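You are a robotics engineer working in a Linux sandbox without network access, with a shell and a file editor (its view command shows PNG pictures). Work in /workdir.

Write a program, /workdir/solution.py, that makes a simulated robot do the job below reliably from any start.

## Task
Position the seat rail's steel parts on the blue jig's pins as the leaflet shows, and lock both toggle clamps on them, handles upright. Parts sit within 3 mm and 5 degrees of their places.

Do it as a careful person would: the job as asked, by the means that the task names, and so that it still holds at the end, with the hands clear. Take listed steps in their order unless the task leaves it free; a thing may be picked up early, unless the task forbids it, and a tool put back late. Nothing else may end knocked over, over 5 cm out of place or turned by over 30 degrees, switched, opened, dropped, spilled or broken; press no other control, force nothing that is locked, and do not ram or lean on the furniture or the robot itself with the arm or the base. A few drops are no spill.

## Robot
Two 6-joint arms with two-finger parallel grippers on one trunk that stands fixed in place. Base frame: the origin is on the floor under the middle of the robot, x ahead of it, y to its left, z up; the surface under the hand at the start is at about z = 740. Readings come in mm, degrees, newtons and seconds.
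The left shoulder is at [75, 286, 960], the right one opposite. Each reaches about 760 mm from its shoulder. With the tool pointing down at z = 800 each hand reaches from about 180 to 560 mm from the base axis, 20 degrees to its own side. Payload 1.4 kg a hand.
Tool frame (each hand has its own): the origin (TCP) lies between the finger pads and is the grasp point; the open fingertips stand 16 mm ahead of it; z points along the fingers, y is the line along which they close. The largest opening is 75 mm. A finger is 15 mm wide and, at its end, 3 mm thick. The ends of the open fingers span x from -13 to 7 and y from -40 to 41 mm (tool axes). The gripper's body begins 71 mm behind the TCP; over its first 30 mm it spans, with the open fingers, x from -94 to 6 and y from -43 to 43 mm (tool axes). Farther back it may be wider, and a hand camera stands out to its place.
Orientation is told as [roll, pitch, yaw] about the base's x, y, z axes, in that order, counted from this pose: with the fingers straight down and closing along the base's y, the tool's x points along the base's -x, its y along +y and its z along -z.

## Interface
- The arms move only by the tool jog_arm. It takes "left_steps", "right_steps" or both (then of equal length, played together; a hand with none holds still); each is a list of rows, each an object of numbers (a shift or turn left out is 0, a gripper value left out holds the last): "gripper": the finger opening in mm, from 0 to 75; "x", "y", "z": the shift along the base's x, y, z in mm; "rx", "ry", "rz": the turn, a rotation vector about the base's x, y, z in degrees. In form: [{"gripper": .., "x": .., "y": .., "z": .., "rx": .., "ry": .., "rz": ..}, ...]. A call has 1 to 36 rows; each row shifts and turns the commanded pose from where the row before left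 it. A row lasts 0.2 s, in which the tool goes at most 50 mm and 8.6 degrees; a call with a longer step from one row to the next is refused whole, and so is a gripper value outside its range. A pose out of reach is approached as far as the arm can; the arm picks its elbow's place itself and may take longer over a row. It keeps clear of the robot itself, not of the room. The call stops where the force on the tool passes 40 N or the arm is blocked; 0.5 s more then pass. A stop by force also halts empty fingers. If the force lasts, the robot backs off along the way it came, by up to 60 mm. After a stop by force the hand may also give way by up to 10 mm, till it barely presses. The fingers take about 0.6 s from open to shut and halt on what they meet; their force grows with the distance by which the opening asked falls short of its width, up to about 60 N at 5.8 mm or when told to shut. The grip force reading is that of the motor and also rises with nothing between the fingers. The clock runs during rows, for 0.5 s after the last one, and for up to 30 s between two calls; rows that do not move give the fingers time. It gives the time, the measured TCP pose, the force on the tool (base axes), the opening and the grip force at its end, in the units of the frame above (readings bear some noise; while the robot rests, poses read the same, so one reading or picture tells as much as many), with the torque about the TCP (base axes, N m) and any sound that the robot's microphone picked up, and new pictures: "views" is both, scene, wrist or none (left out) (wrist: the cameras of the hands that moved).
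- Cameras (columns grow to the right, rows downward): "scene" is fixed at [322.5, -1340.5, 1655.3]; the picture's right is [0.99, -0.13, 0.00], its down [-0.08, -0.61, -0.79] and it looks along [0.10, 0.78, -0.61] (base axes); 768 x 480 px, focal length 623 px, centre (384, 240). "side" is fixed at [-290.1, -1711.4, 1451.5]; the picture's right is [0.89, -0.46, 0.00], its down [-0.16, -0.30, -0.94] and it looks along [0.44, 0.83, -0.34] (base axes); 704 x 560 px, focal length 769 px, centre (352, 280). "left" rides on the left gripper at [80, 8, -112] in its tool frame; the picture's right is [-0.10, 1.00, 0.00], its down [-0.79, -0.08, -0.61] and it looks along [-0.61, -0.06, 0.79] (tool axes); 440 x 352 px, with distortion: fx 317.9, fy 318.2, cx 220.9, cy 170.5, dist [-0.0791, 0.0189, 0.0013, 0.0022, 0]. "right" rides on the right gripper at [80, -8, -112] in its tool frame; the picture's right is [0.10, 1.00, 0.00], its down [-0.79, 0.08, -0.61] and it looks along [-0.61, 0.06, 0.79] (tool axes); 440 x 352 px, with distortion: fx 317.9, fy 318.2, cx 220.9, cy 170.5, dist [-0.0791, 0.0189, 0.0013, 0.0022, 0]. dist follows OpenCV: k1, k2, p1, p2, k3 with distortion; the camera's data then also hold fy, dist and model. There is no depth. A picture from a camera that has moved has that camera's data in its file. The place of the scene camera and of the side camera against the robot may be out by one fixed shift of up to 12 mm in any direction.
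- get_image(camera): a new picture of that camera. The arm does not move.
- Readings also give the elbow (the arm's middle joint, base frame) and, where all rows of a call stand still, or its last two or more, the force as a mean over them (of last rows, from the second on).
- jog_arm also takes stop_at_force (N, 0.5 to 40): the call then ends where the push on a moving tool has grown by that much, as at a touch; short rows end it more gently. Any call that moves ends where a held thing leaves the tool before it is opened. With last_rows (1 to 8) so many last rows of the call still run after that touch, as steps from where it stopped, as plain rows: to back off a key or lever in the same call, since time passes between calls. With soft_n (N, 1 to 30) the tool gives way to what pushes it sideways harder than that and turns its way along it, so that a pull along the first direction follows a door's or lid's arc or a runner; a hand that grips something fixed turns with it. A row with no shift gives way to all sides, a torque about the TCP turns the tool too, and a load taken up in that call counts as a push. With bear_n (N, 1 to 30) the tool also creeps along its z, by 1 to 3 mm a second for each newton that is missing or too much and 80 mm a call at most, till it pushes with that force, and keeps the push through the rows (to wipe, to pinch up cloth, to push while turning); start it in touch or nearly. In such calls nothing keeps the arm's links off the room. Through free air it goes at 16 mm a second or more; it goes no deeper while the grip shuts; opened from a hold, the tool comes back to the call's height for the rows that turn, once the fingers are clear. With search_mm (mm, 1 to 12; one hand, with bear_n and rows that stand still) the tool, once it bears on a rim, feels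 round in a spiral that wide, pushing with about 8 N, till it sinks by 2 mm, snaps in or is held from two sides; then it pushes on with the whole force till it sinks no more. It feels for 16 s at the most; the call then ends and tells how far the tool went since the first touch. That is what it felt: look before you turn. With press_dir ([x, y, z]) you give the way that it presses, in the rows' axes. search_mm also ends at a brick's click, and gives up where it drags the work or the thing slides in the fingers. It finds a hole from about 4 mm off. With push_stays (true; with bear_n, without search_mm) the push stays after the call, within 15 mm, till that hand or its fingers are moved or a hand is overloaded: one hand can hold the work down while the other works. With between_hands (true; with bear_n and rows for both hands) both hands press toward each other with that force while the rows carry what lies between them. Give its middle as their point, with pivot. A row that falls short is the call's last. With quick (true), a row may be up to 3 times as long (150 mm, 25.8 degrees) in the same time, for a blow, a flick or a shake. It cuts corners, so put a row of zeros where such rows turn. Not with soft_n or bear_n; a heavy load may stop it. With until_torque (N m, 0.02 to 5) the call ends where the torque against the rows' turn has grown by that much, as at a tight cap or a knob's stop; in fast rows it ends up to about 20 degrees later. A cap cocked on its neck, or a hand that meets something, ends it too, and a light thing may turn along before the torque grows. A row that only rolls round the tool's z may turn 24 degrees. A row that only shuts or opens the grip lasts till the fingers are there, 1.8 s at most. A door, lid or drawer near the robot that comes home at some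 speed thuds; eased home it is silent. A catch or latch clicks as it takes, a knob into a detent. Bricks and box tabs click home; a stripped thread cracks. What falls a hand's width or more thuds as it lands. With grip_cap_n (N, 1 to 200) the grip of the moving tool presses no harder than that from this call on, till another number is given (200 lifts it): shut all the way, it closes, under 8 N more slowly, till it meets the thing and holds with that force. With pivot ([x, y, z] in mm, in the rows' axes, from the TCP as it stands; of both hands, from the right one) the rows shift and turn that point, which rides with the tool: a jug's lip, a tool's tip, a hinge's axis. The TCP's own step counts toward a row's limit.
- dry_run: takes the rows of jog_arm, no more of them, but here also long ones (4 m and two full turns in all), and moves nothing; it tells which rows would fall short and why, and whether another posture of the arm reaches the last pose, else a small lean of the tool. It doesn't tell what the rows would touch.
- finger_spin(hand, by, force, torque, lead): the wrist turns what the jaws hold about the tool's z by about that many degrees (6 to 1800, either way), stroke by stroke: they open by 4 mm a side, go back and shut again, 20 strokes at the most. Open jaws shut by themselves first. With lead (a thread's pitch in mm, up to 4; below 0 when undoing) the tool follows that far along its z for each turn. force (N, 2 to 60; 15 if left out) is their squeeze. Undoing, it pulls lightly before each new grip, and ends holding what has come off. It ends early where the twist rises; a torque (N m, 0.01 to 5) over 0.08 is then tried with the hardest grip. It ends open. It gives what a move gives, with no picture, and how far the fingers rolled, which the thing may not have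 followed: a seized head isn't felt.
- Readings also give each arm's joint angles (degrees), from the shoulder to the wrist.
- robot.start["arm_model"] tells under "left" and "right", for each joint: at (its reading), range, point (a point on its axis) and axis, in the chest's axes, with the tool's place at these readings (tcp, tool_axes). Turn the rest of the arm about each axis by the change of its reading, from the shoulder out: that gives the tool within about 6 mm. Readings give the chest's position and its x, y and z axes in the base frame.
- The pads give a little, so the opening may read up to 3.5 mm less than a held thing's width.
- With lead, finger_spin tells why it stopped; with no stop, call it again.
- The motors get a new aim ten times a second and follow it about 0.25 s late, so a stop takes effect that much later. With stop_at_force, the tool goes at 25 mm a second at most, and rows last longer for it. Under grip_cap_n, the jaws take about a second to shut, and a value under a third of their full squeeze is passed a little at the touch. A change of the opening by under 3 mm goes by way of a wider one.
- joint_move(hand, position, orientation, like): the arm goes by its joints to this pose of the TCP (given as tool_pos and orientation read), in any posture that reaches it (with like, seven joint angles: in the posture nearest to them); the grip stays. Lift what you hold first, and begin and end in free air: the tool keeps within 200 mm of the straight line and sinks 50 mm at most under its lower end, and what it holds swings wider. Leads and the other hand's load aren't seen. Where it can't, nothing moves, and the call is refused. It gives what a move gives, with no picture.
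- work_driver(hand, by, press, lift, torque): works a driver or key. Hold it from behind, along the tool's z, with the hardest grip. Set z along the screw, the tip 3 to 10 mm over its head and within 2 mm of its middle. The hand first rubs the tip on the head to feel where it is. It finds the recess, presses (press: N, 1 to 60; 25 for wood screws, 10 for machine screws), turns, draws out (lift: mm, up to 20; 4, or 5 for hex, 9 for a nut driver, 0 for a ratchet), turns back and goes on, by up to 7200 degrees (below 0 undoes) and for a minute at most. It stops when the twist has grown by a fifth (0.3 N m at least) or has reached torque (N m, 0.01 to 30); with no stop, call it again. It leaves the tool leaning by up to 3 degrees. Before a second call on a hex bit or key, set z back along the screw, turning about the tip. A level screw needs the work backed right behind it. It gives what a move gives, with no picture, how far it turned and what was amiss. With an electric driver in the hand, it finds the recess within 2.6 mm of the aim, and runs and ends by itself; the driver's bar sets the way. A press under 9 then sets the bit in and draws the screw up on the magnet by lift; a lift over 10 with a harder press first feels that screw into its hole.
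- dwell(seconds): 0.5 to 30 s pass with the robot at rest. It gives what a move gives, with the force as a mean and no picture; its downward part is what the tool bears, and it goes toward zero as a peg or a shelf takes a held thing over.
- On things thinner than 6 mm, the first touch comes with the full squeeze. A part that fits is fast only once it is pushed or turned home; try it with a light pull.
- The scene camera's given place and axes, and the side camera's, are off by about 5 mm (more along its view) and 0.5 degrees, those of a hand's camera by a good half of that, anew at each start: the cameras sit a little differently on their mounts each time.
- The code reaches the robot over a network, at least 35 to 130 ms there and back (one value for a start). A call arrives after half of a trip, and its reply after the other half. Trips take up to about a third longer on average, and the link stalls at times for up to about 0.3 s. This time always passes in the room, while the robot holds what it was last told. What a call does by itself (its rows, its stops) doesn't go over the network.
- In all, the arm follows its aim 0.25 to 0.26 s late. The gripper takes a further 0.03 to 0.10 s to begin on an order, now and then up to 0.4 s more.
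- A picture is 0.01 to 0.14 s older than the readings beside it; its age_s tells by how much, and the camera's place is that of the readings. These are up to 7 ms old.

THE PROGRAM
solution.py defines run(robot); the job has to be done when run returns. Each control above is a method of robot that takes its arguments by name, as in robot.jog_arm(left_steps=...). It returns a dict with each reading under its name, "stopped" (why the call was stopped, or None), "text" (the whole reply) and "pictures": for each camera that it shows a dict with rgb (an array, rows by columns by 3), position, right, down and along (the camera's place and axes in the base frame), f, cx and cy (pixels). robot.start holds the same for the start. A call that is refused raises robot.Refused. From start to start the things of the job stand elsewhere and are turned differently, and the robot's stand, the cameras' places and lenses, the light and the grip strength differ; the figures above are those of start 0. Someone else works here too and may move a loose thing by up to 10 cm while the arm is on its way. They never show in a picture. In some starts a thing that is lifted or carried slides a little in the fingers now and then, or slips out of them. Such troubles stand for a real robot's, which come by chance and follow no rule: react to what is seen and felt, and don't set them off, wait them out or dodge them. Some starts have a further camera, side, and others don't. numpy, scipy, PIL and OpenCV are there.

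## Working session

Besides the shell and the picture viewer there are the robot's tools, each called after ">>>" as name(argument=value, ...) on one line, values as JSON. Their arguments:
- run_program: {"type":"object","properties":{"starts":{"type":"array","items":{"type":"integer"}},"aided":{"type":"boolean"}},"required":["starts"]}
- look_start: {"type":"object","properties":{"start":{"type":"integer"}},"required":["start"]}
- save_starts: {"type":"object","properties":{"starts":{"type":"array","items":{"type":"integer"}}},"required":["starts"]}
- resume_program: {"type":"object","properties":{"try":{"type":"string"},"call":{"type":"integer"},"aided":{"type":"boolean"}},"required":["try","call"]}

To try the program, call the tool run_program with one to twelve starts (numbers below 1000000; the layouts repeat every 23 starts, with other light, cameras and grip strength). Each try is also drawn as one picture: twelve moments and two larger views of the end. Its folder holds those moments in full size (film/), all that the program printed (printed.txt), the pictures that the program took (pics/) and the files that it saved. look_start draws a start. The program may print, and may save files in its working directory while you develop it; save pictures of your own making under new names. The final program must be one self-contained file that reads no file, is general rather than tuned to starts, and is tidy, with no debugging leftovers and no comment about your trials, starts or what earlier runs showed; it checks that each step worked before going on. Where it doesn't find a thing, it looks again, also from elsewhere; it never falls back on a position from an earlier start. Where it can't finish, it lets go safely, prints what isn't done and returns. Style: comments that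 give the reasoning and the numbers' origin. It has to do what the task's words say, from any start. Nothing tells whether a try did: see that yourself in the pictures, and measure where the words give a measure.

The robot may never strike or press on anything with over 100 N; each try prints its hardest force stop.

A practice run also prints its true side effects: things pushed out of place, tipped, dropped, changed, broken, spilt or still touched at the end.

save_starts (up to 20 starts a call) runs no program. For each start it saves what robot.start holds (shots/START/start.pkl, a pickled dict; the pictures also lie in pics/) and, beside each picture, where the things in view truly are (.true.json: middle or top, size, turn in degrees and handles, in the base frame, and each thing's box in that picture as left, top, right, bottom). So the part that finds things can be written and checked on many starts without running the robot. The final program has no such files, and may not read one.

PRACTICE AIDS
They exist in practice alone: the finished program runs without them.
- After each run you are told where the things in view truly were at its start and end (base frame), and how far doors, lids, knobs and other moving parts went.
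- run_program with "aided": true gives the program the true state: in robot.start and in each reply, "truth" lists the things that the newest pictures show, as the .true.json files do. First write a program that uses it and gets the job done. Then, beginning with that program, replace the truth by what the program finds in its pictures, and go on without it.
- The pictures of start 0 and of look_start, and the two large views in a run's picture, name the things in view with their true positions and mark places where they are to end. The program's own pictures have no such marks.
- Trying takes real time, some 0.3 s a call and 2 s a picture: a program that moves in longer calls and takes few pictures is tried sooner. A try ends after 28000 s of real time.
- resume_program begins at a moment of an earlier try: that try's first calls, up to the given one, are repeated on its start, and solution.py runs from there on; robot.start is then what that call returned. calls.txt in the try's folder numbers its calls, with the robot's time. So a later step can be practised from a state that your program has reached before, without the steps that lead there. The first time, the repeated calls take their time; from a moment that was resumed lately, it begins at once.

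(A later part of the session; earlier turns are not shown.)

```bash
cd /workdir; cat src/p4*; cat src/p5*
```

```text
# ---------------------------------------------------------------------------- vision

class View:
    """One picture: its lens, its edges and colours, and a mask of what the robot hides."""

    def __init__(self, camera, picture):
        self.camera, self.rgb = camera, picture["rgb"]
        self.focal = np.array([picture["f"], picture.get("fy", picture["f"])])
        self.centre = np.array([picture["cx"], picture["cy"]])
        self.dist = np.array(picture.get("dist", np.zeros(5)), float)
        self.size = np.array(self.rgb.shape[1::-1])
        self.mask = np.zeros(self.rgb.shape[:2], np.uint8)
        # In logarithms, brightness, greenness and redness don't depend on exposure or colour cast.
        smooth = cv2.GaussianBlur(self.rgb.astype(np.float32), (0, 0), 0.6)
        r, g, b = cv2.split(np.log(smooth + 3 + 0.2 * float(np.median(smooth))))
        self.tones = cv2.merge([(r + g + b) / 3, 2 * g - r - b, 1.2 * (r - b)])
        self.edge_maps = {}

    def project(self, points):
        """Pixels for points in the camera's frame."""
        depth, (k1, k2, p1, p2, _) = np.maximum(points[..., 2], 5.0), self.dist
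        x, y = points[..., 0] / depth, points[..., 1] / depth
        r2 = np.minimum(x * x + y * y, 2.0)
        scale = 1 + r2 * (k1 + k2 * r2) + 2 * (p2 * x + p1 * y)
        return np.stack([(x * scale + p2 * r2) * self.focal[0] + self.centre[0], (y * scale + p1 * r2) * self.focal[1] + self.centre[1]], -1)

    def rays(self, pixels):
        K = np.array([[self.focal[0], 0, self.centre[0]], [0, self.focal[1], self.centre[1]], [0, 0, 1]])
        x = cv2.undistortPoints(np.array(pixels, float).reshape(-1, 1, 2), K, self.dist).reshape(-1, 2)
        return np.c_[x, np.ones(len(x))]

    def sample(self, image, pixels):
        """An image's values at pixels; 0 outside it."""
        x, y = (np.floor(pixels[..., i] + 0.5).astype(int) for i in (0, 1))
        return image.take(y * self.size[0] + x, mode="clip") * ((x >= 0) & (x < self.size[0]) & (y >= 0) & (y < self.size[1]))

    def shows(self, points):
        """Whether points in the camera's frame fall on the free part of the picture."""
        return (self.sample(self.mask == 0, self.project(points))) & (points[..., 2] > 20)

    def outline(self, body, T, margin):
        """The pixels that a body at T covers, widened by a margin."""
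        image = np.zeros_like(self.mask)
        for V in body.solids:
            V = carry(T, V)
            # Points between the corners cut the solid off in front of the lens and follow its distortion.
            V = np.vstack([V + (np.roll(V, k, 0) - V) * t for k in (1, 2, 4) for t in np.linspace(0, 1, 9)])
            pixels = np.clip(self.project(V[V[:, 2] > 20]), -5000, 5000)
            if len(pixels) > 2:
                cv2.fillConvexPoly(image, cv2.convexHull(np.rint(pixels).astype(np.int32)), 1)
        return cv2.dilate(image, np.ones((2 * margin + 1,) * 2, np.uint8))

    def cover(self, cloud):
        """Mask balls in the camera's frame."""
        cloud = cloud[cloud[:, 2] > cloud[:, 3] + 20]
        for (u, v), radius in zip(self.project(cloud[:, :3]), self.focal[0] * (cloud[:, 3] + 8) / cloud[:, 2]):
            cv2.circle(self.mask, (int(u), int(v)), int(radius), 1, -1)

    def colours(self, table):
        """Maps (0 to 1) of the things' colours, told apart from the greener half of these pixels of the table."""
        tones = self.tones[tuple(np.rint(table).astype(int).clip(0, self.size - 1).T[::-1])]
        light, green, red = cv2.split(self.tones - np.median(tones[tones[:, 1] >= np.median(tones[:, 1])], axis=0))
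        # Each threshold lies between the values measured on the table and on the thing.
        grey, yellow, dark = ((v / width).clip(0, 1) for v, width in ((-green - 0.12, 0.06), (red - 0.35, 0.15), (-light - 0.2, 0.2)))
        return {"steel": grey * (1 - yellow), "dark": np.maximum(grey, 0.6 * dark) * (1 - yellow), "yellow": yellow,
                "blue": grey * ((-red - 0.07) / 0.05).clip(0, 1), "white": grey * ((light - 0.3) / 0.1).clip(0, 1),
                "bare": (1 - grey) * (1 - yellow)}

    def edge_support(self, pixels, normals, blur):
        """How much of an edge across each normal lies near each pixel, less what is usual around it."""
        if blur not in self.edge_maps:
            gx, gy = (cv2.Sobel(self.tones, cv2.CV_32F, *order) / 8 for order in ((1, 0), (0, 1)))
            xx, xy, yy = (sum(cv2.split(product)) for product in (gx * gx, gx * gy, gy * gy))
            steep = [np.sqrt(np.abs(math.cos(a) ** 2 * xx + math.sin(2 * a) * xy + math.sin(a) ** 2 * yy))
                     for a in np.arange(12) * np.pi / 12]
            maps = []
            for k in range(12):
                edge = np.maximum(steep[k] - 1.5 * steep[k - 6] - 0.005, 0) * (self.mask == 0)
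                edge = cv2.GaussianBlur(edge / (edge + 0.04), (0, 0), blur)
                maps.append(np.pad((edge - 0.7 * cv2.blur(edge, (21, 21))) * (self.mask == 0), 1))
            self.edge_maps[blur] = np.array(maps)
        k = np.rint(np.arctan2(normals[..., 1], normals[..., 0]) * 12 / np.pi).astype(int) % 12
        x, y = (np.clip(pixels[..., i] + 1.5, 0, self.size[i] + 1).astype(int) for i in (0, 1))
        return self.edge_maps[blur][k, y, x]

    def nearest_edges(self, pixels, normals, reach):
        """The distance along each normal to the best edge within reach, and its clearness (0 to 1)."""
        steps = np.arange(-reach - 1, reach + 1.1, 0.5)
        line = pixels[:, None] + steps[:, None] * normals[:, None]
        beside = normals[:, None, ::-1] * (1.2, -1.2)
        tones = sum(cv2.remap(self.tones, (line + s * beside).astype(np.float32), None, cv2.INTER_CUBIC,
                              borderMode=cv2.BORDER_REPLICATE) for s in (-1, 0, 1))
        slope = np.linalg.norm(tones[:, 2:] - tones[:, :-2], axis=2) / 3 * self.sample(self.mask == 0, line[:, 1:-1])
        before, at, after, steps = slope[:, :-2], slope[:, 1:-1], slope[:, 2:], steps[2:-2]
        peak = (at >= before) & (at > after) & (before > 0) & (after > 0) & (at > 0.012)
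        merit = peak * at / (at + 0.06) * np.exp(-0.5 * (steps / (0.8 * reach)) ** 2)
        best = np.arange(len(merit)), merit.argmax(1)
        before, at, after = before[best], at[best], after[best]
        offset = steps[best[1]] + 0.25 * (before - after) / np.minimum(before - 2 * at + after, -1e-6)
        return offset * peak[best], at ** 2 / (at ** 2 + 0.04 ** 2) * peak[best]


class Trace:
    """The samples of a thing's wire that a view shows when the thing is at T in the camera's frame."""

    def __init__(self, view, kind, T, blockers=()):
        wire, points = kind.wire, carry(T, kind.wire.points)
        to_eye = unit(inv(T)[:3, 3] - wire.points)
        a, b = (to_eye * wire.n1).sum(1), (to_eye * wire.n2).sum(1)
        facing = np.where(wire.sort == Wire.ROUND, a * b < 0, np.maximum(a, b) > 0.03)
        k = np.flatnonzero(facing & view.shows(points))
        span = wire.span[k] * np.linalg.norm(view.project(points[k] + wire.ways[k] @ T[:3, :3].T) - view.project(points[k]), axis=1)
        thin = max(1, int(2.5 / span.mean())) if len(k) else 1
        k, span = k[::thin], span[::thin] * thin
        self.share = thin * len(k) / max(facing.sum(), 1)  # how much of it isn't hidden by other things
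        for body, S in [(kind.body, T), *blockers]:
            if len(k):
                clear = ~body.hides(inv(S)[:3, 3], carry(inv(S) @ T, wire.probes[k]))
                k, span, self.share = k[clear], span[clear], self.share * (1 if S is T else clear.mean())
        self.view, self.points, self.ways = view, wire.points[k], wire.ways[k]
        # An outline or a hole counts fully for each 4 pixels; a fold is rounded and often faint.
        self.weight = np.minimum(span / 4, 1) * np.where((a * b < 0)[k] | (wire.sort[k] == Wire.DRAWN), 1.0, 0.35)

    def at(self, T):
        """Pixels, edge normals, and how the pixels move with a twist of the thing."""
        P = carry(T, self.points)
        pixels = self.view.project(P)
        normals = unit(self.view.project(P + 0.1 * self.ways @ T[:3, :3].T) - pixels)[:, ::-1] * (-1, 1)
        G = np.concatenate([np.broadcast_to(np.eye(2), (len(P), 2, 2)), -P[:, :2, None] / P[:, 2:, None]], axis=2)
        G = (G * self.view.focal[:, None] / P[:, 2:, None]) @ T[:3, :3]
        return pixels, normals, np.concatenate([G, np.radians(np.cross(self.points[:, None], G))], axis=2)


class Fit:
    """A wire drawn onto the picture's edges, from a start pose and against a prior (pose, covariance)."""

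    def __init__(self, view, kind, start, prior, covariance, blockers=()):
        self.pose, self.score, self.quality, self.surprise, self.share, self.good = start, 0.0, 0.0, 0.0, 0.0, False
        stiffness = np.linalg.inv(covariance)
        for reaches in ((4, 3, 3), (2, 2, 1.5)):
            trace = Trace(view, kind, self.pose, blockers)
            if trace.weight.sum() < 4:
                return
            for reach in reaches:
                pixels, normals, motion = trace.at(self.pose)
                offset, clearness = view.nearest_edges(pixels, normals, reach)
                J = np.einsum("ni,nij->nj", normals, motion)
                # An edge is placed to half a pixel; ones far off the wire belong to something else.
                weight = trace.weight * clearness / (1 + (offset / (0.3 * reach)) ** 2) ** 2 / 0.5 ** 2
                self.information = J.T @ (J * weight[:, None])
                pull = J.T @ (weight * offset) - stiffness @ untwist(inv(prior) @ self.pose)
                self.pose = self.pose @ twist(np.linalg.solve(self.information + stiffness, pull))
        error = untwist(inv(prior) @ self.pose)
        self.surprise, self.share = error @ stiffness @ error, trace.share
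        hits = clearness * np.exp(-0.5 * (offset / 0.7) ** 2)
        self.quality = trace.weight @ hits / trace.weight.sum()
        if kind in (CHANNEL, PANEL):
            # Slid along itself, a long part still meets its long edges; only its ends and holes tell.
            crosswise = trace.weight * unit(J[:, :3])[:, 1] ** 2
            self.quality = min(self.quality, 0.15 + (crosswise @ hits + 2 * self.quality) / (crosswise.sum() + 2))
        self.score = self.quality * trace.weight.sum()
        # True fits have edges along 55 to 85 % of the wire, false ones along less than 45 %.
        self.good = self.quality > 0.45 and self.surprise < 40


def match(view, kind, T, covariance, blockers=()):
    """The best fit of a thing within the uncertainty of its pose T in the camera; None if it is out of view."""
    trace = Trace(view, kind, T, blockers)
    if trace.weight.sum() < 6:
        return None
    few = slice(None, None, len(trace.weight) // 250 + 1)
    pixels, normals, motion, weight = (v[few] for v in (*trace.at(T), trace.weight))
    # Search along the independent ways in which the uncertainty moves the wire in the picture.
    root = np.linalg.cholesky(covariance)
    squares, ways = np.linalg.eigh(np.einsum("nij,nik->jk", motion @ root, motion @ root) / len(pixels))
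    spread, ways = np.sqrt(np.maximum(squares, 1e-9)), root @ ways
    moves = (motion @ ways).reshape(-1, 6).T.astype(np.float32)
    tries = RANDOM.normal(0, 1.2, (int(np.clip(6 * np.prod(np.maximum(2 * spread, 1)), 40, 6000)), 6)) * (spread > 0.7)
    tries[0] = 0
    for blur, stride in ((2.0, 3.0), (2.0, 2.0), (1.0, 1.2), (1.0, 0.7)):
        moved = pixels.astype(np.float32) + (tries.astype(np.float32) @ moves).reshape(len(tries), -1, 2)
        merit = view.edge_support(moved, normals, blur) @ weight / weight.sum() - 0.002 * (tries ** 2).sum(1)
        leaders, tries = [], tries[np.argsort(-merit)[:300]]
        while len(tries) and len(leaders) < 10:
            leaders.append(tries[0])
            tries = tries[np.linalg.norm((tries - tries[0]) * spread, axis=1) > 3]
        tries = np.repeat(leaders, 40, axis=0) + RANDOM.normal(0, 1, (40 * len(leaders), 6)) * np.minimum(stride / spread, 0.5)
        tries[::40] = leaders
    starts = [T @ twist(ways @ z) for z in leaders[:2]] + ([T] if spread.max() < 6 else [])
    return max((Fit(view, kind, start, T, covariance, blockers) for start in starts), key=lambda fit: fit.score - 0.3 * fit.surprise)


def propose(view, C, kind, marked, bare):
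    """Poses on the table where a kind covers its colour and has bare table round it. C is the camera's pose."""
    _, blobs = cv2.connectedComponents((marked > 0.5).astype(np.uint8))
    rows, columns = np.nonzero(blobs)
    if len(rows) < 10:
        return []
    size = np.bincount(blobs.ravel())[blobs[rows, columns]]
    chance = np.where(size < 8, 1e-9, size ** -0.6)  # a small blob gets its share of the seeds too
    rays = view.rays(np.c_[columns, rows][RANDOM.choice(len(rows), 2000, p=chance / chance.sum())]) @ C[:3, :3].T
    middle = kind.marks.mean(0) * (1, 1, 0)
    spots = C[:3, 3] + rays * (TABLE_Z + kind.marks[:, 2].mean() - C[2, 3]) / np.minimum(rays[:, 2:], -0.05)
    tries, points = np.c_[spots[:, :2], RANDOM.uniform(0, 360, len(spots))], np.vstack([kind.marks, kind.fringe]) - middle
    flat, period, reach = points[:, 0] + 1j * points[:, 1], 360 / len(kind.turns), kind.body.radius
    for stride in (1.0, 0.5, 0.25, 0.12):
        laid = (tries[:, :1] + 1j * tries[:, 1:2]) + flat * np.exp(1j * np.radians(tries[:, 2:]))
        pixels = view.project(carry(inv(C), np.stack([laid.real, laid.imag, np.broadcast_to(points[:, 2] + TABLE_Z, laid.shape)], 2)))
        merit = view.sample(marked, pixels[:, :len(kind.marks)]).mean(1) * view.sample(bare, pixels[:, len(kind.marks):]).mean(1)
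        leaders = []
        while len(leaders) < 16 and merit.max() > 0.1:
            best = tries[merit.argmax()]
            leaders.append((best, merit.max()))
            turn = np.abs((tries[:, 2] - best[2] + period / 2) % period - period / 2)
            merit[(np.linalg.norm(tries[:, :2] - best[:2], axis=1) < 0.5 * reach) & (turn < 30)] = 0
        if not leaders:
            return []
        noise = RANDOM.normal(0, stride, (40 * len(leaders), 3)) * (0.15 * reach, 0.15 * reach, 12)
        noise[::40] = 0
        tries = np.repeat([best for best, _ in leaders], 40, axis=0) + noise
    return [lying(*best) @ shift(*-middle) for best, merit in leaders if merit > max(0.3, 0.65 * leaders[0][1])]


class Fingers:
    """The outlines of the fingers that the hand camera sees, as a thing to be fitted."""

    body = Body([box(0, 1, 0, 1, -300, -299)])  # the outlines are never hidden

    def __init__(self, hand, gap):
        tip = [(6.7, 2.4, 15), (6.4, 4.25, 6), (6.2, 6.0, -3), (6.0, 7.55, -10)]
        curves = []
        for side, flank, far in ((-1, (12.0, 17.3, 21.85), (-49.7, 2.2, -30)), (1, (12.25, 17.7, 22.15), (-51.8, 3.1, -30))):
            lines = [tip + [(6.26 + 0.028 * z, y, z) for y, z in zip(flank, (-20, -32, -42))],
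                     [(6.7, 0.8, 16.2), (6.7, 1.8, 16.2)], [(-7.75, -0.44, 15), far]]
            if side < 0:  # this finger carries the rack
                lines += [[(7, -8, -61.75), (7, -27, -61.75)], [(7, -32.5, -61), (7, -32.5, -69)]]
            else:
                lines += [[(-1, 23.5, -60.3), (-25, 23.5, -60.3)]]
            curves += [((np.array(line) + (0, gap / 2, 0)) * (1, side * SIDE[hand], 1), np.array([1.0, 0, 0])) for line in lines]
        self.wire = Wire(self.body, curves, 1.2)


# ---------------------------------------------------------------------------- belief

class Thing:
    """A thing of the job. Its pose is that of its parent (the room, a hand or the jig), then
    its pivot, then an uncertain twist, then the rest."""

    def __init__(self, kind):
        self.kind, self.parent, self.pivot, self.rest = kind, None, np.eye(4), np.eye(4)
        self.known = False  # found, and not missed since
        self.sightings = 0  # plain views of it since it was found
        self.grip = self.origin = None  # how and where it was last taken
        self.tried = []  # the hands and grips that were tried on it where it lies
        self.fit = None  # its good fit in the newest picture, if there was one


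class Belief:
    """A Kalman filter over the errors of the arms and cameras and the poses of the things."""

    # An arm's errors: the zeros of its joints, their yield to gravity, and a twist each at the
    # shoulder and the tool. Usual values (for the right arm) and spreads are from calibrating
    # both arms on the jig; the spreads have room to spare.
    ARM_USUAL = np.r_[[0.0] * 6, 0.4, 0.15, 0.6, -0.55, 0, -0.3, -3.4, -0.12, -1.14, 0, 0.5, 0.5, -2.3, 0.14, -0.25, 0.3]
    ARM_SPREAD = np.r_[1, 1, 1, 3, 3, 3, [0.3] * 4, 10, 4, 3, 0.25, 0.25, 0.05, [1.0] * 3, [0.2] * 3]
    BACKLASH = 0.08  # of joint 1, which no weight holds to one side
    # What this model leaves; it is a new error after some 25 degrees of travel.
    DRIFT, DRIFT_TRAVEL = np.array([0.6, 0.6, 0.6, 0.15, 0.15, 0.15]), 25.0
    HAND_CAMERA = np.array([2.5, 2.5, 3.0, 0.3, 0.3, 0.3])
    ROOM_CAMERA = np.array([9.0, 9.0, 10.0, 0.5, 0.5, 0.5])

    def __init__(self, joints):
        self.x, self.P, self.slots = np.zeros(0), np.zeros((0, 0)), {}
        self.q, self.mounts, self.play = dict(joints), dict(MOUNT), dict.fromkeys(HANDS, 0.0)
        for hand in HANDS:
            self.renew((hand, "arm"), self.ARM_SPREAD)
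            self.renew((hand, "drift"), self.DRIFT)
            self.renew((hand, "camera"), self.HAND_CAMERA)

    def renew(self, key, sigmas):
        """Forget all about one block of unknowns."""
        if key not in self.slots:
            self.slots[key] = np.arange(len(sigmas)) + len(self.x)
            self.x, self.P = np.pad(self.x, (0, len(sigmas))), np.pad(self.P, (0, len(sigmas)))
        k = self.slots[key]
        self.x[k], self.P[k], self.P[:, k] = 0, 0, 0
        self.P[k, k] = np.square(sigmas)

    def loosen(self, key, sigmas):
        self.P[self.slots[key], self.slots[key]] += np.square(sigmas)

    def put(self, thing, T, sigmas, parent=None, pivot=None):
        """Begin anew with a thing at T in its parent's frame."""
        thing.parent, thing.pivot, thing.known = parent, T if pivot is None else pivot, True
        thing.rest = inv(thing.pivot) @ T
        self.renew(thing, sigmas)

    def add_camera(self, camera, picture):
        U, _, Vt = np.linalg.svd(np.c_[picture["right"], picture["down"], picture["along"]])
        self.mounts[camera] = pose(U @ Vt, picture["position"])
        self.renew((camera, "camera"), self.ROOM_CAMERA)

    def moved(self, hand, q):
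        k, kept = self.slots[hand, "drift"], math.exp(-np.linalg.norm(q - self.q[hand]) / self.DRIFT_TRAVEL)
        self.play[hand] = np.clip(self.play[hand] + q[0] - self.q[hand][0], -self.BACKLASH, self.BACKLASH)
        self.q[hand] = q
        self.x[k] *= kept
        self.P[k] *= kept
        self.P[:, k] *= kept
        self.loosen((hand, "drift"), self.DRIFT * math.sqrt(1 - kept ** 2))

    def tool(self, hand, q=None):
        """Where the fingers truly are when the motors read q."""
        q, e = self.q[hand] if q is None else q, self.ARM_USUAL + self.x[self.slots[hand, "arm"]]
        true = q + e[:6] + np.concatenate([[-self.play[hand]], e[6:10] * (levers(q) - (1.2, 1, 0.2, 0)), [0]])
        s = SIDE[hand]
        mirror, shoulder = np.array([1, s, 1, s, 1, s]), shift(60, -300 * s, 960)
        return (shoulder @ twist(e[10:16] * mirror) @ inv(shoulder) @ forward(hand, true)
                @ twist(e[16:] * mirror + self.x[self.slots[hand, "drift"]]))

    def joints(self, hand, T):
        """What the motors have to read for the fingers to be at T truly."""
        wanted = inverse(hand, T)
        q = wanted - self.x[self.slots[hand, "arm"][:6]]
        for _ in range(2 if leeway(q) > -8 else 0):
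            q = q + wanted - inverse(hand, self.tool(hand, q))
        return q

    def camera(self, name):
        mount = self.mounts[name] @ twist(self.x[self.slots[name, "camera"]])
        return self.tool(name) @ mount if name in HANDS else mount

    def place(self, thing):
        """The pose in the room of a thing, or of a hand by its name."""
        if thing is None or thing in HANDS:
            return np.eye(4) if thing is None else self.tool(thing)
        return self.place(thing.parent) @ thing.pivot @ twist(self.x[self.slots[thing]]) @ thing.rest

    def unknowns(self, thing):
        if thing is None or thing in HANDS:
            return [] if thing is None else [(thing, "arm"), (thing, "drift")]
        return [thing] + self.unknowns(thing.parent)

    def seen_from(self, camera, thing):
        """A thing's pose in a camera's frame, and how it twists with each unknown."""
        ends = [set(self.unknowns(camera if camera in HANDS else None)), set(self.unknowns(thing))]
        T, J = inv(self.camera(camera)) @ self.place(thing), np.zeros((6, len(self.x)))
        for key in (ends[0] ^ ends[1]) | {(camera, "camera")}:
            for i in self.slots[key]:
                self.x[i] += 0.01
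                J[:, i] = untwist(inv(self.camera(camera) @ T) @ self.place(thing)) / 0.01
                self.x[i] -= 0.01
        return T, J

    def sight(self, view, thing, kind, blockers=(), doubt=None):
        """Fit a thing about where it is believed to be, or within a further doubt; None if it is out of view."""
        T, J = self.seen_from(view.camera, thing)
        # A fit is never better than the wire model: 0.2 mm across the view, 0.3 % of the distance along it.
        line = T[:3, :3].T @ carry(T, kind.wire.points.mean(0))
        floor = np.diag([0.2] * 3 + [0.1] * 3) ** 2
        floor[:3, :3] += np.outer(line, line) * 0.003 ** 2
        extra = 0 if doubt is None else J[:, self.slots[thing]] * np.square(doubt) @ J[:, self.slots[thing]].T
        fit = match(view, kind, T, J @ self.P @ J.T + floor + extra, blockers)
        if fit is not None:
            fit.floor, fit.doubt = floor, doubt
        return fit

    def learn(self, camera, thing, fit):
        """The filter's update from a fit."""
        if fit.doubt is not None:
            self.loosen(thing, fit.doubt)
        T, J = self.seen_from(camera, thing)
        S, error = J @ self.P @ J.T + fit.floor, untwist(inv(T) @ fit.pose)
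        gain = self.P @ J.T @ np.linalg.inv(S)
        self.x += gain @ error
        if np.abs(error[3:]).max() > 1:  # so large a step isn't linear; make up for it
            aim = fit.pose @ twist(-fit.floor @ np.linalg.solve(S, error))
            T, J = self.seen_from(camera, thing)
            S = J @ self.P @ J.T + fit.floor
            gain = self.P @ J.T @ np.linalg.inv(S)
            self.x += gain @ untwist(inv(T) @ aim)
        self.P -= gain @ (S - np.linalg.inv(np.linalg.inv(S) + fit.information)) @ gain.T
        self.P = (self.P + self.P.T) / 2
```

```bash
cd /workdir; cat src/p6*; cat src/p7*
```

```text
# ---------------------------------------------------------------------------- motion

class Setback(Exception):
    """A step didn't work out; it may when tried again."""


class Slip(Setback):
    """The robot felt a part leave its fingers."""


class Arm:
    """Drives one arm by its joints, in the angles that its motors read."""

    # A moving joint trails its command by this much, and joints 2 to 5 by more with the weight
    # that their gears bear (measured by going to and fro in many postures).
    FRICTION, GEARING = np.array([0.38, 0.43, 0.43, 0.6, 0.63, 0.73]), np.array([0.85, 0.5, 0.25, 0])
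    # Fading swings, from well over the friction to well under it, in two rows each.
    SWINGS = (np.linspace(1.35, 0.5, 8) * (-1) ** np.arange(8)).repeat(2)[:, None]
    SAG = np.array([0, -0.25, -0.05, -0.08, 0, 0])  # what a command usually needs on top of the joints' goal
    STIFFNESS = np.array([80, 80, 80, 10, 10, 10])  # N m per radian, from how far the joints yield to a part's weight

    def __init__(self, robot, hand):
        self.robot, self.hand = robot, hand
        self.on_move = lambda hand, q: None
        self.note(robot.start)
        self.sag = self.SAG.copy()
        self.aim = self.q + self.sag  # the command, which the rows add to
        self.load = None  # the weight in the fingers, and its centre in the tool frame

    def note(self, reply):
        self.q, self.gap = read_joints(reply, self.hand), reply[self.hand + "_finger_gap"]
        self.angles = [float(angle) for angle in reply[self.hand + "_joint angles"]]
        self.on_move(self.hand, self.q)

    def anchor(self):
        """Make sure that the robot's command is the aim: rows only add to it, and it may have dropped some."""
        T = forward(self.hand, self.aim)
        R = T[:3, :3] @ DOWN
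        angles = np.degrees([math.atan2(R[2, 1], R[2, 2]), -math.asin(R[2, 0]), math.atan2(R[1, 0], R[0, 0])])
        with contextlib.suppress(self.robot.Refused):  # the next steps still go by what is measured
            self.note(self.robot.joint_move(hand=self.hand, position=T[:3, 3].tolist(), orientation=angles.tolist(), like=self.angles))

    def friction(self, q):
        return self.FRICTION + np.pad(self.GEARING * np.abs(levers(q)), 1)

    def bias(self, q):
        """What a command needs on top of q to hold the arm there, with its load."""
        if self.load is None:
            return self.sag
        weight, centre = self.load
        heights = np.array([carry(forward(self.hand, q + step), centre)[2] for step in np.eye(7, 6) * np.degrees(0.01)])
        torques = weight * (heights[:6] - heights[6]) / 0.01 / 1000
        return self.sag + np.degrees(torques / self.STIFFNESS)

    def play(self, aims, gap=None, **options):
        """Send joint commands as rows, cut to the longest step that a row may take."""
        path = [self.aim]
        for aim in aims:
            step = untwist(inv(forward(self.hand, path[-1])) @ forward(self.hand, aim))
            pieces = int(max(np.linalg.norm(step[:3]) / 46, np.linalg.norm(step[3:]) / 8)) + 1
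            path.extend(np.linspace(path[-1], aim, pieces + 1)[1:])
        for first in range(0, len(path) - 1, 36):
            piece, rows = path[first:first + 37], []
            for A, B in itertools.pairwise(forward(self.hand, q) for q in piece):
                values = np.r_[B[:3, 3] - A[:3, 3], untwist(B @ inv(A))[3:]]
                rows.append(dict(zip(("x", "y", "z", "rx", "ry", "rz"), map(float, values))))
            if gap is not None:
                rows[0]["gripper"] = float(gap)
            try:
                reply = self.robot.jog_arm(**{self.hand + "_steps": rows}, **options)
            except self.robot.Refused as refusal:
                raise Setback(str(refusal)) from refusal
            self.note(reply)
            self.aim = piece[-1]
            if reply["stopped"] or "out of reach" in reply["text"]:  # the robot has dropped the rest of its command
                self.aim = self.q + self.bias(self.q)
                self.anchor()
                if reply["stopped"]:
                    raise (Slip if "left the tool" in reply["stopped"] else Setback)(reply["stopped"])
                break

    def glide(self, path, gap=None):
        """Go through waypoints (joints, speed), easing in and out of each leg and leading each joint by its friction."""
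        aims, q = [], self.q
        for goal, speed in path:
            poses = [forward(self.hand, q + (goal - q) * i / 4) for i in range(5)]
            steps = np.array([untwist(inv(A) @ B) for A, B in zip(poses, poses[1:])])
            # Full speed is 36 mm or 6.5 degrees a row; faster, the soft arm swings past its goal.
            length = 4 * max(np.linalg.norm(steps[:, :3], axis=1).max() / 36, np.linalg.norm(steps[:, 3:], axis=1).max() / 6.5) / speed
            count = math.ceil(length + min(3.0, 2.5 * math.sqrt(length)))
            pace = np.minimum(np.minimum(np.arange(count), np.arange(count)[::-1]) + 1, 4)
            way = np.clip((goal - q) / 0.3, -1, 1)
            leg = [at + self.bias(at) + way * self.friction(at) for at in q + np.outer(np.cumsum(pace) / pace.sum(), goal - q)]
            if aims and len(aims) + len(leg) > 32:
                self.play(aims, gap)
                aims = []
            aims, q = aims + leg, goal
        self.play(aims + [aims[-1], aims[-1], q + self.bias(q)], gap)

    def nudge(self, goal, shake=False):
        """A small move. The command goes past the goal by the friction and returns to it, so no force is left.

        That is good to about 2 mm. Shaking works the friction out of the joints and is three times as exact."""
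        bias, friction = self.bias(goal), self.friction(goal)
        aims = self.q + np.outer((0.5, 1, 1), goal - self.q) + np.clip((goal - self.q) / 0.3, -1, 1) * friction
        # One joint swings against its neighbours, which keeps the tool within some 2 mm sideways.
        against = np.arange(6) == (2 if goal[2] > 45 else 3)
        swings = goal + self.SWINGS * np.where(against, -friction, friction) if shake else []
        self.play(np.array([*aims, *swings, goal]) + bias)

    def home_in(self, goal):
        """In free air, what is still amiss after shaking is the arm's sag in this posture."""
        self.nudge(goal, shake=True)
        self.sag = (self.sag + 0.3 * np.clip(goal - self.q, -1, 1)).clip(-0.7, 0.7)

    def grip(self, gap, force=FIRM):
        """Move the fingers with the arm slack, leaving any load to what it rests on."""
        self.load = None
        self.play([self.q + self.sag] * 5, gap, grip_cap_n=min(force, FIRM))


# ------------------------------------------------------------------------------ room

class Place:
    """Where a part is to go: on the jig, with its pins' tips standing that far through it, or on the table."""

    def __init__(self, T, jig=None, through=0.0):
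        self.pose, self.jig, self.through = T, jig, through


class Room:
    """The things of the job: finds them, keeps track of them and tells how near an arm comes to them."""

    # The table in front of the robot's shelf, as far as the arms could reach.
    CELLS = np.array([(x, y, TABLE_Z) for x in range(170, 840, 20) for y in range(-760, 761, 20)])
    ZONE = Body([box(160, 850, -770, 770, TABLE_Z, TABLE_Z + 40)])
    NEAR = 500.0  # a hand's camera tells the small parts apart up to this distance
    SLID = np.array([4, 1.5, 4, 4, 8, 4])  # how far a part may slide in the fingers between two looks

    def __init__(self, robot, arms):
        self.robot, self.arms = robot, arms
        self.belief = Belief({hand: arm.q for hand, arm in arms.items()})
        self.jig, self.leaflet, self.clamps = Thing(JIG), Thing(LEAFLET), [Thing(CLAMP), Thing(CLAMP)]
        self.parts = [Thing(kind) for kind, places in STEPS for _ in places]
        self.unseen = np.ones(len(self.CELLS))  # how likely each cell is to hold a missing thing
        self.ground = np.zeros((2, 2))  # a rectangle that is sure to be table, as two corners in the jig's frame
        self.places = {kind: [Place(pose(rz(turn), (0, y, z)), self.jig, tip - z - kind.holes[0, 2]) for y, z, turn, tip in spots]
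                       for kind, spots in STEPS}
        self.loaded = {}  # each part that has been seen to sit on the jig, and its place
        self.jig_views = dict.fromkeys(HANDS, 0)
        self.lenses = {hand: View(hand, robot.start["pictures"][hand]) for hand in HANDS}  # for planning views
        for view in self.lenses.values():
            self.mask_hand(view)

    def place(self, thing):
        return self.belief.place(thing)

    def angle(self, clamp, axle):
        """How far a clamp's handle is from upright."""
        up = (inv(self.place(self.jig) @ axle) @ self.place(clamp))[:3, 2]
        return math.degrees(math.atan2(up[1], up[2]))

    def missing(self):
        return [thing for thing in [self.jig, self.leaflet] + self.parts if not thing.known]

    def held(self, hand):
        return next((part for part in self.parts if part.known and part.parent == hand), None)

    def lose(self, thing):
        """A thing isn't where it was. It was moved by 100 mm at most, or fell not much farther."""
        distance = np.linalg.norm(self.CELLS[:, :2] - self.place(thing)[:2, 3], axis=1)
        self.unseen = (self.unseen if self.missing() else 0) + 0.02 + np.exp(-0.5 * (distance / 90) ** 2)
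        thing.known, thing.parent, thing.sightings = False, None, 0

    def vacant(self, kind):
        return [place for place in self.places[kind] if place not in self.loaded.values()]

    def loose(self):
        return [part for part in self.parts if part.known and part.parent is None]

    def note_ground(self):
        """The jig is bolted square to the table, so the table spans at least the things on it."""
        for thing in [self.jig, self.leaflet] + self.loose():
            points = np.vstack([self.ground, carry(inv(self.place(self.jig)) @ self.place(thing), thing.kind.skin)[:, :2]])
            self.ground = np.array([points.min(0), points.max(0)])

    def solids(self, skip=()):
        """Each known obstacle's body and pose."""
        things = [self.jig, self.leaflet] + self.clamps + self.parts
        feet = [(CLAMP_FOOT, self.place(self.jig) @ axle) for axle in CLAMP_AXLES if self.jig.known]
        return [(thing.kind.body, self.place(thing)) for thing in things if thing.known and thing not in skip] + feet

    def arm_cloud(self, hand):
        return np.vstack([carry_balls(self.belief.tool(hand), hand_balls(self.arms[hand].gap)), link_balls(hand, self.arms[hand].q)])

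    def look(self, camera, doubts={}):
        """Take a picture and learn from it all that it shows. doubts: how far some things may be off."""
        picture = self.robot.get_image(camera=camera)["pictures"][camera]
        if camera not in self.belief.mounts:
            self.belief.add_camera(camera, picture)
        view = View(camera, picture)
        self.mask_robot(view)
        # The jig comes first: it tells the most about where the camera is.
        things = [self.jig] + self.parts + self.clamps + [self.leaflet]
        for thing in things:
            thing.fit = None
            if thing.known:
                self.track(view, thing, doubts.get(thing))
        if self.missing():
            self.search(view)
        if camera in HANDS and self.jig.fit:
            self.jig_views[camera] += self.jig.fit.share > 0.3
        return view

    def mask_hand(self, view):
        hand, belief, gap = view.camera, self.belief, self.arms[view.camera].gap
        if gap > 60 and not self.held(hand):  # the open fingers tell how the camera sits on the hand
            fit = belief.sight(view, hand, Fingers(hand, gap))
            if fit and fit.quality > 0.5:
                belief.learn(hand, hand, fit)
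        rack = box(-30, 8, -gap / 2 - 27, 33 - gap / 2, -70, -58) * (1, SIDE[hand], 1)
        gripper = Body([V for solid in FINGER for V in finger_pair(solid, gap)] + [rack, box(-94, 3, -60, 60, -101, -66)])
        view.mask |= view.outline(gripper, inv(belief.camera(hand)) @ belief.tool(hand), 3)
        view.mask[300:] = 1  # the gripper's body

    def mask_robot(self, view):
        camera, belief = view.camera, self.belief
        if camera in HANDS:
            self.mask_hand(view)
        C = inv(belief.camera(camera))
        view.mask |= view.outline(SHELF, C, 4)
        for hand in HANDS:
            cloud = link_balls(hand, belief.q[hand])[:12] if hand == camera else self.arm_cloud(hand)
            view.cover(carry_balls(C, cloud))
        view.edge_maps = {}

    def blockers(self, camera, thing):
        """The other bodies that may stand between a camera and a thing, in the camera's frame."""
        C = inv(self.belief.camera(camera))
        aim, found = carry(C @ self.place(thing), thing.kind.body.middle), []
        for body, T in self.solids(skip=[thing]):
            middle = carry(C @ T, body.middle)
            nearest = aim * np.clip(middle @ aim / (aim @ aim), 0, 1)
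            if np.linalg.norm(middle - nearest) < body.radius + thing.kind.body.radius:
                found.append((body, C @ T))
        return found

    def screened(self, hand, thing):
        """Whether other things, such as a clamp's handle, hide most of a thing from a hand's camera."""
        T = inv(self.belief.camera(hand)) @ self.place(thing)
        return thing.known and Trace(self.lenses[hand], thing.kind, T, self.blockers(hand, thing)).share < 0.5

    def track(self, view, thing, doubt):
        """Fit a known thing. A loose one that should be in plain view and isn't is lost."""
        belief, kind = self.belief, thing.kind
        points = carry(inv(belief.camera(view.camera)) @ self.place(thing), kind.skin)
        shown, distance = view.shows(points).mean(), np.linalg.norm(points.mean(0))
        if shown == 0 or (kind.body.radius * view.focal[0] / distance < 7):  # too small to be fitted
            return
        blockers = self.blockers(view.camera, thing)
        fit = belief.sight(view, thing, kind, blockers)
        loose = thing in self.parts and thing.parent is None
        if doubt is None and (loose or thing.parent == view.camera):
            doubt = kind.spread if loose else self.SLID
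        if doubt is not None:
            other = belief.sight(view, thing, kind, blockers, doubt)
            # The freer fit has to be clearly better, and not just by bringing more of the wire into view.
            if other and other.good and not (fit and fit.good and (other.score < 1.1 * fit.score + 2 or other.quality < 1.08 * fit.quality)):
                fit = other
        plain = bool(fit) and fit.share > 0.6 and distance < self.NEAR
        if fit and fit.good:
            belief.learn(view.camera, thing, fit)
            thing.fit, thing.sightings = fit, thing.sightings + plain
        elif loose and plain:
            self.lose(thing)

    def search(self, view):
        """Look for the missing things in what is left of a picture."""
        belief, camera = self.belief, view.camera
        cells = carry(inv(belief.camera(camera)), self.CELLS)
        if view.shows(cells).sum() < 20:
            return
        colours = view.colours(view.project(cells[view.shows(cells)]))
        # Big things first, so that their holes and corners aren't taken for small ones.
        for kinds in ([JIG], [LEAFLET], [CHANNEL, PANEL], [SEAT, BELT, BULKHEAD], [NUT]):
            if kinds[0].body.radius < 100 and not (camera in HANDS and self.jig.known):
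                break  # the room's camera is too far off to tell the small parts apart
            missing = {thing.kind: thing for thing in self.missing() if thing.kind in kinds}
            hidden = self.hidden(view) if missing else None
            finds = [find for thing in missing.values() for find in self.candidates(view, thing, colours, hidden)]
            taken = []
            for _, kind, T in sorted(finds, key=lambda find: -find[0]):
                thing = next((thing for thing in self.missing() if thing.kind is kind), None)
                if thing and all(kind.body.distance(carry(inv(T), spots)).min() > 0 for spots in taken):
                    belief.put(thing, T, kind.spread)
                    self.track(view, thing, None)
                    thing.known = thing.fit is not None
                taken.append(carry(T, kind.skin))
            if kinds == [JIG] and missing and self.jig.known:
                for clamp, axle in zip(self.clamps, CLAMP_AXLES):
                    belief.put(clamp, axle @ pose(rx(-CLAMP_OPEN)), [0.3, 0.3, 0.3, 2, 0.2, 0.2], parent=self.jig)
        self.rule_out(view, colours)

    def rule_out(self, view, colours):
        """Bare table holds no missing thing. A small spot on it that is too far off to be told is worth a visit."""
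        cells, hidden = carry(inv(self.belief.camera(view.camera)), self.CELLS), self.hidden(view)
        pixels, distance, shown = view.project(cells), np.linalg.norm(cells, axis=1), view.shows(cells)
        _, blobs, stats, _ = cv2.connectedComponentsWithStats(((colours["bare"] < 0.5) & ~hidden).astype(np.uint8))
        size = np.sqrt(stats[blobs, cv2.CC_STAT_AREA]) * (blobs > 0) * np.median(distance[shown]) / view.focal[0]
        spot, patch = (view.sample(cv2.dilate(area.astype(np.uint8), np.ones((11, 11), np.uint8)), pixels) > 0
                       for area in ((size > 10) & (size < 80), size >= 80))
        self.unseen *= np.select([~shown, spot & (distance > self.NEAR), spot | patch, view.sample(hidden, pixels)], [1, 8, 0.3, 0.7], 0.1)
        self.unseen = self.unseen.clip(1e-4, 30)

    def hidden(self, view):
        """The pixels that the robot and the known things take up."""
        C = inv(self.belief.camera(view.camera))
        return view.mask + sum(view.outline(body, C @ T, 2) for body, T in self.solids()) > 0

    def candidates(self, view, thing, colours, hidden):
        """Places in a picture where both the edges and the colours are those of a thing: (score, kind, pose)."""
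        belief, camera, kind = self.belief, view.camera, thing.kind
        C = belief.camera(camera)
        zone = view.outline(self.ZONE, inv(C), 0) if kind is not LEAFLET else 1
        marked, bare = np.where(hidden, 0.3, colours[kind.colour] * zone), np.where(hidden, 0.6, colours["bare"])
        finds = []
        for T in propose(view, C, kind, marked, bare):
            if (kind.body.radius < 100 and apart(T, C) > 1.1 * self.NEAR) or (kind is LEAFLET and T[:2, 0] @ T[:2, 3] < 0):
                continue  # too far to be told apart, or a leaflet that faces away from the robot
            belief.put(thing, T, kind.spread)
            fit = belief.sight(view, thing, kind, self.blockers(camera, thing))
            if fit and fit.good and kind is JIG:  # only its label tells its two ends apart
                belief.put(thing, C @ fit.pose @ pose(rz(180)), kind.spread)
                fit = max(fit, belief.sight(view, thing, kind) or fit, key=lambda fit: fit.score)
            thing.known = False
            if fit and fit.quality > 0.55 and fit.share > (0.7 if thing in self.parts else 0.4):
                inside, around = (view.project(carry(fit.pose, spots)) for spots in (kind.marks, kind.fringe))
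                if view.sample(marked, inside).mean() * view.sample(bare, around).mean() > 0.25:
                    found = C @ fit.pose
                    finds.append((fit.score * fit.quality, kind, lying(*found[:2, 3], math.degrees(math.atan2(found[1, 0], found[0, 0])))))
        return finds
```

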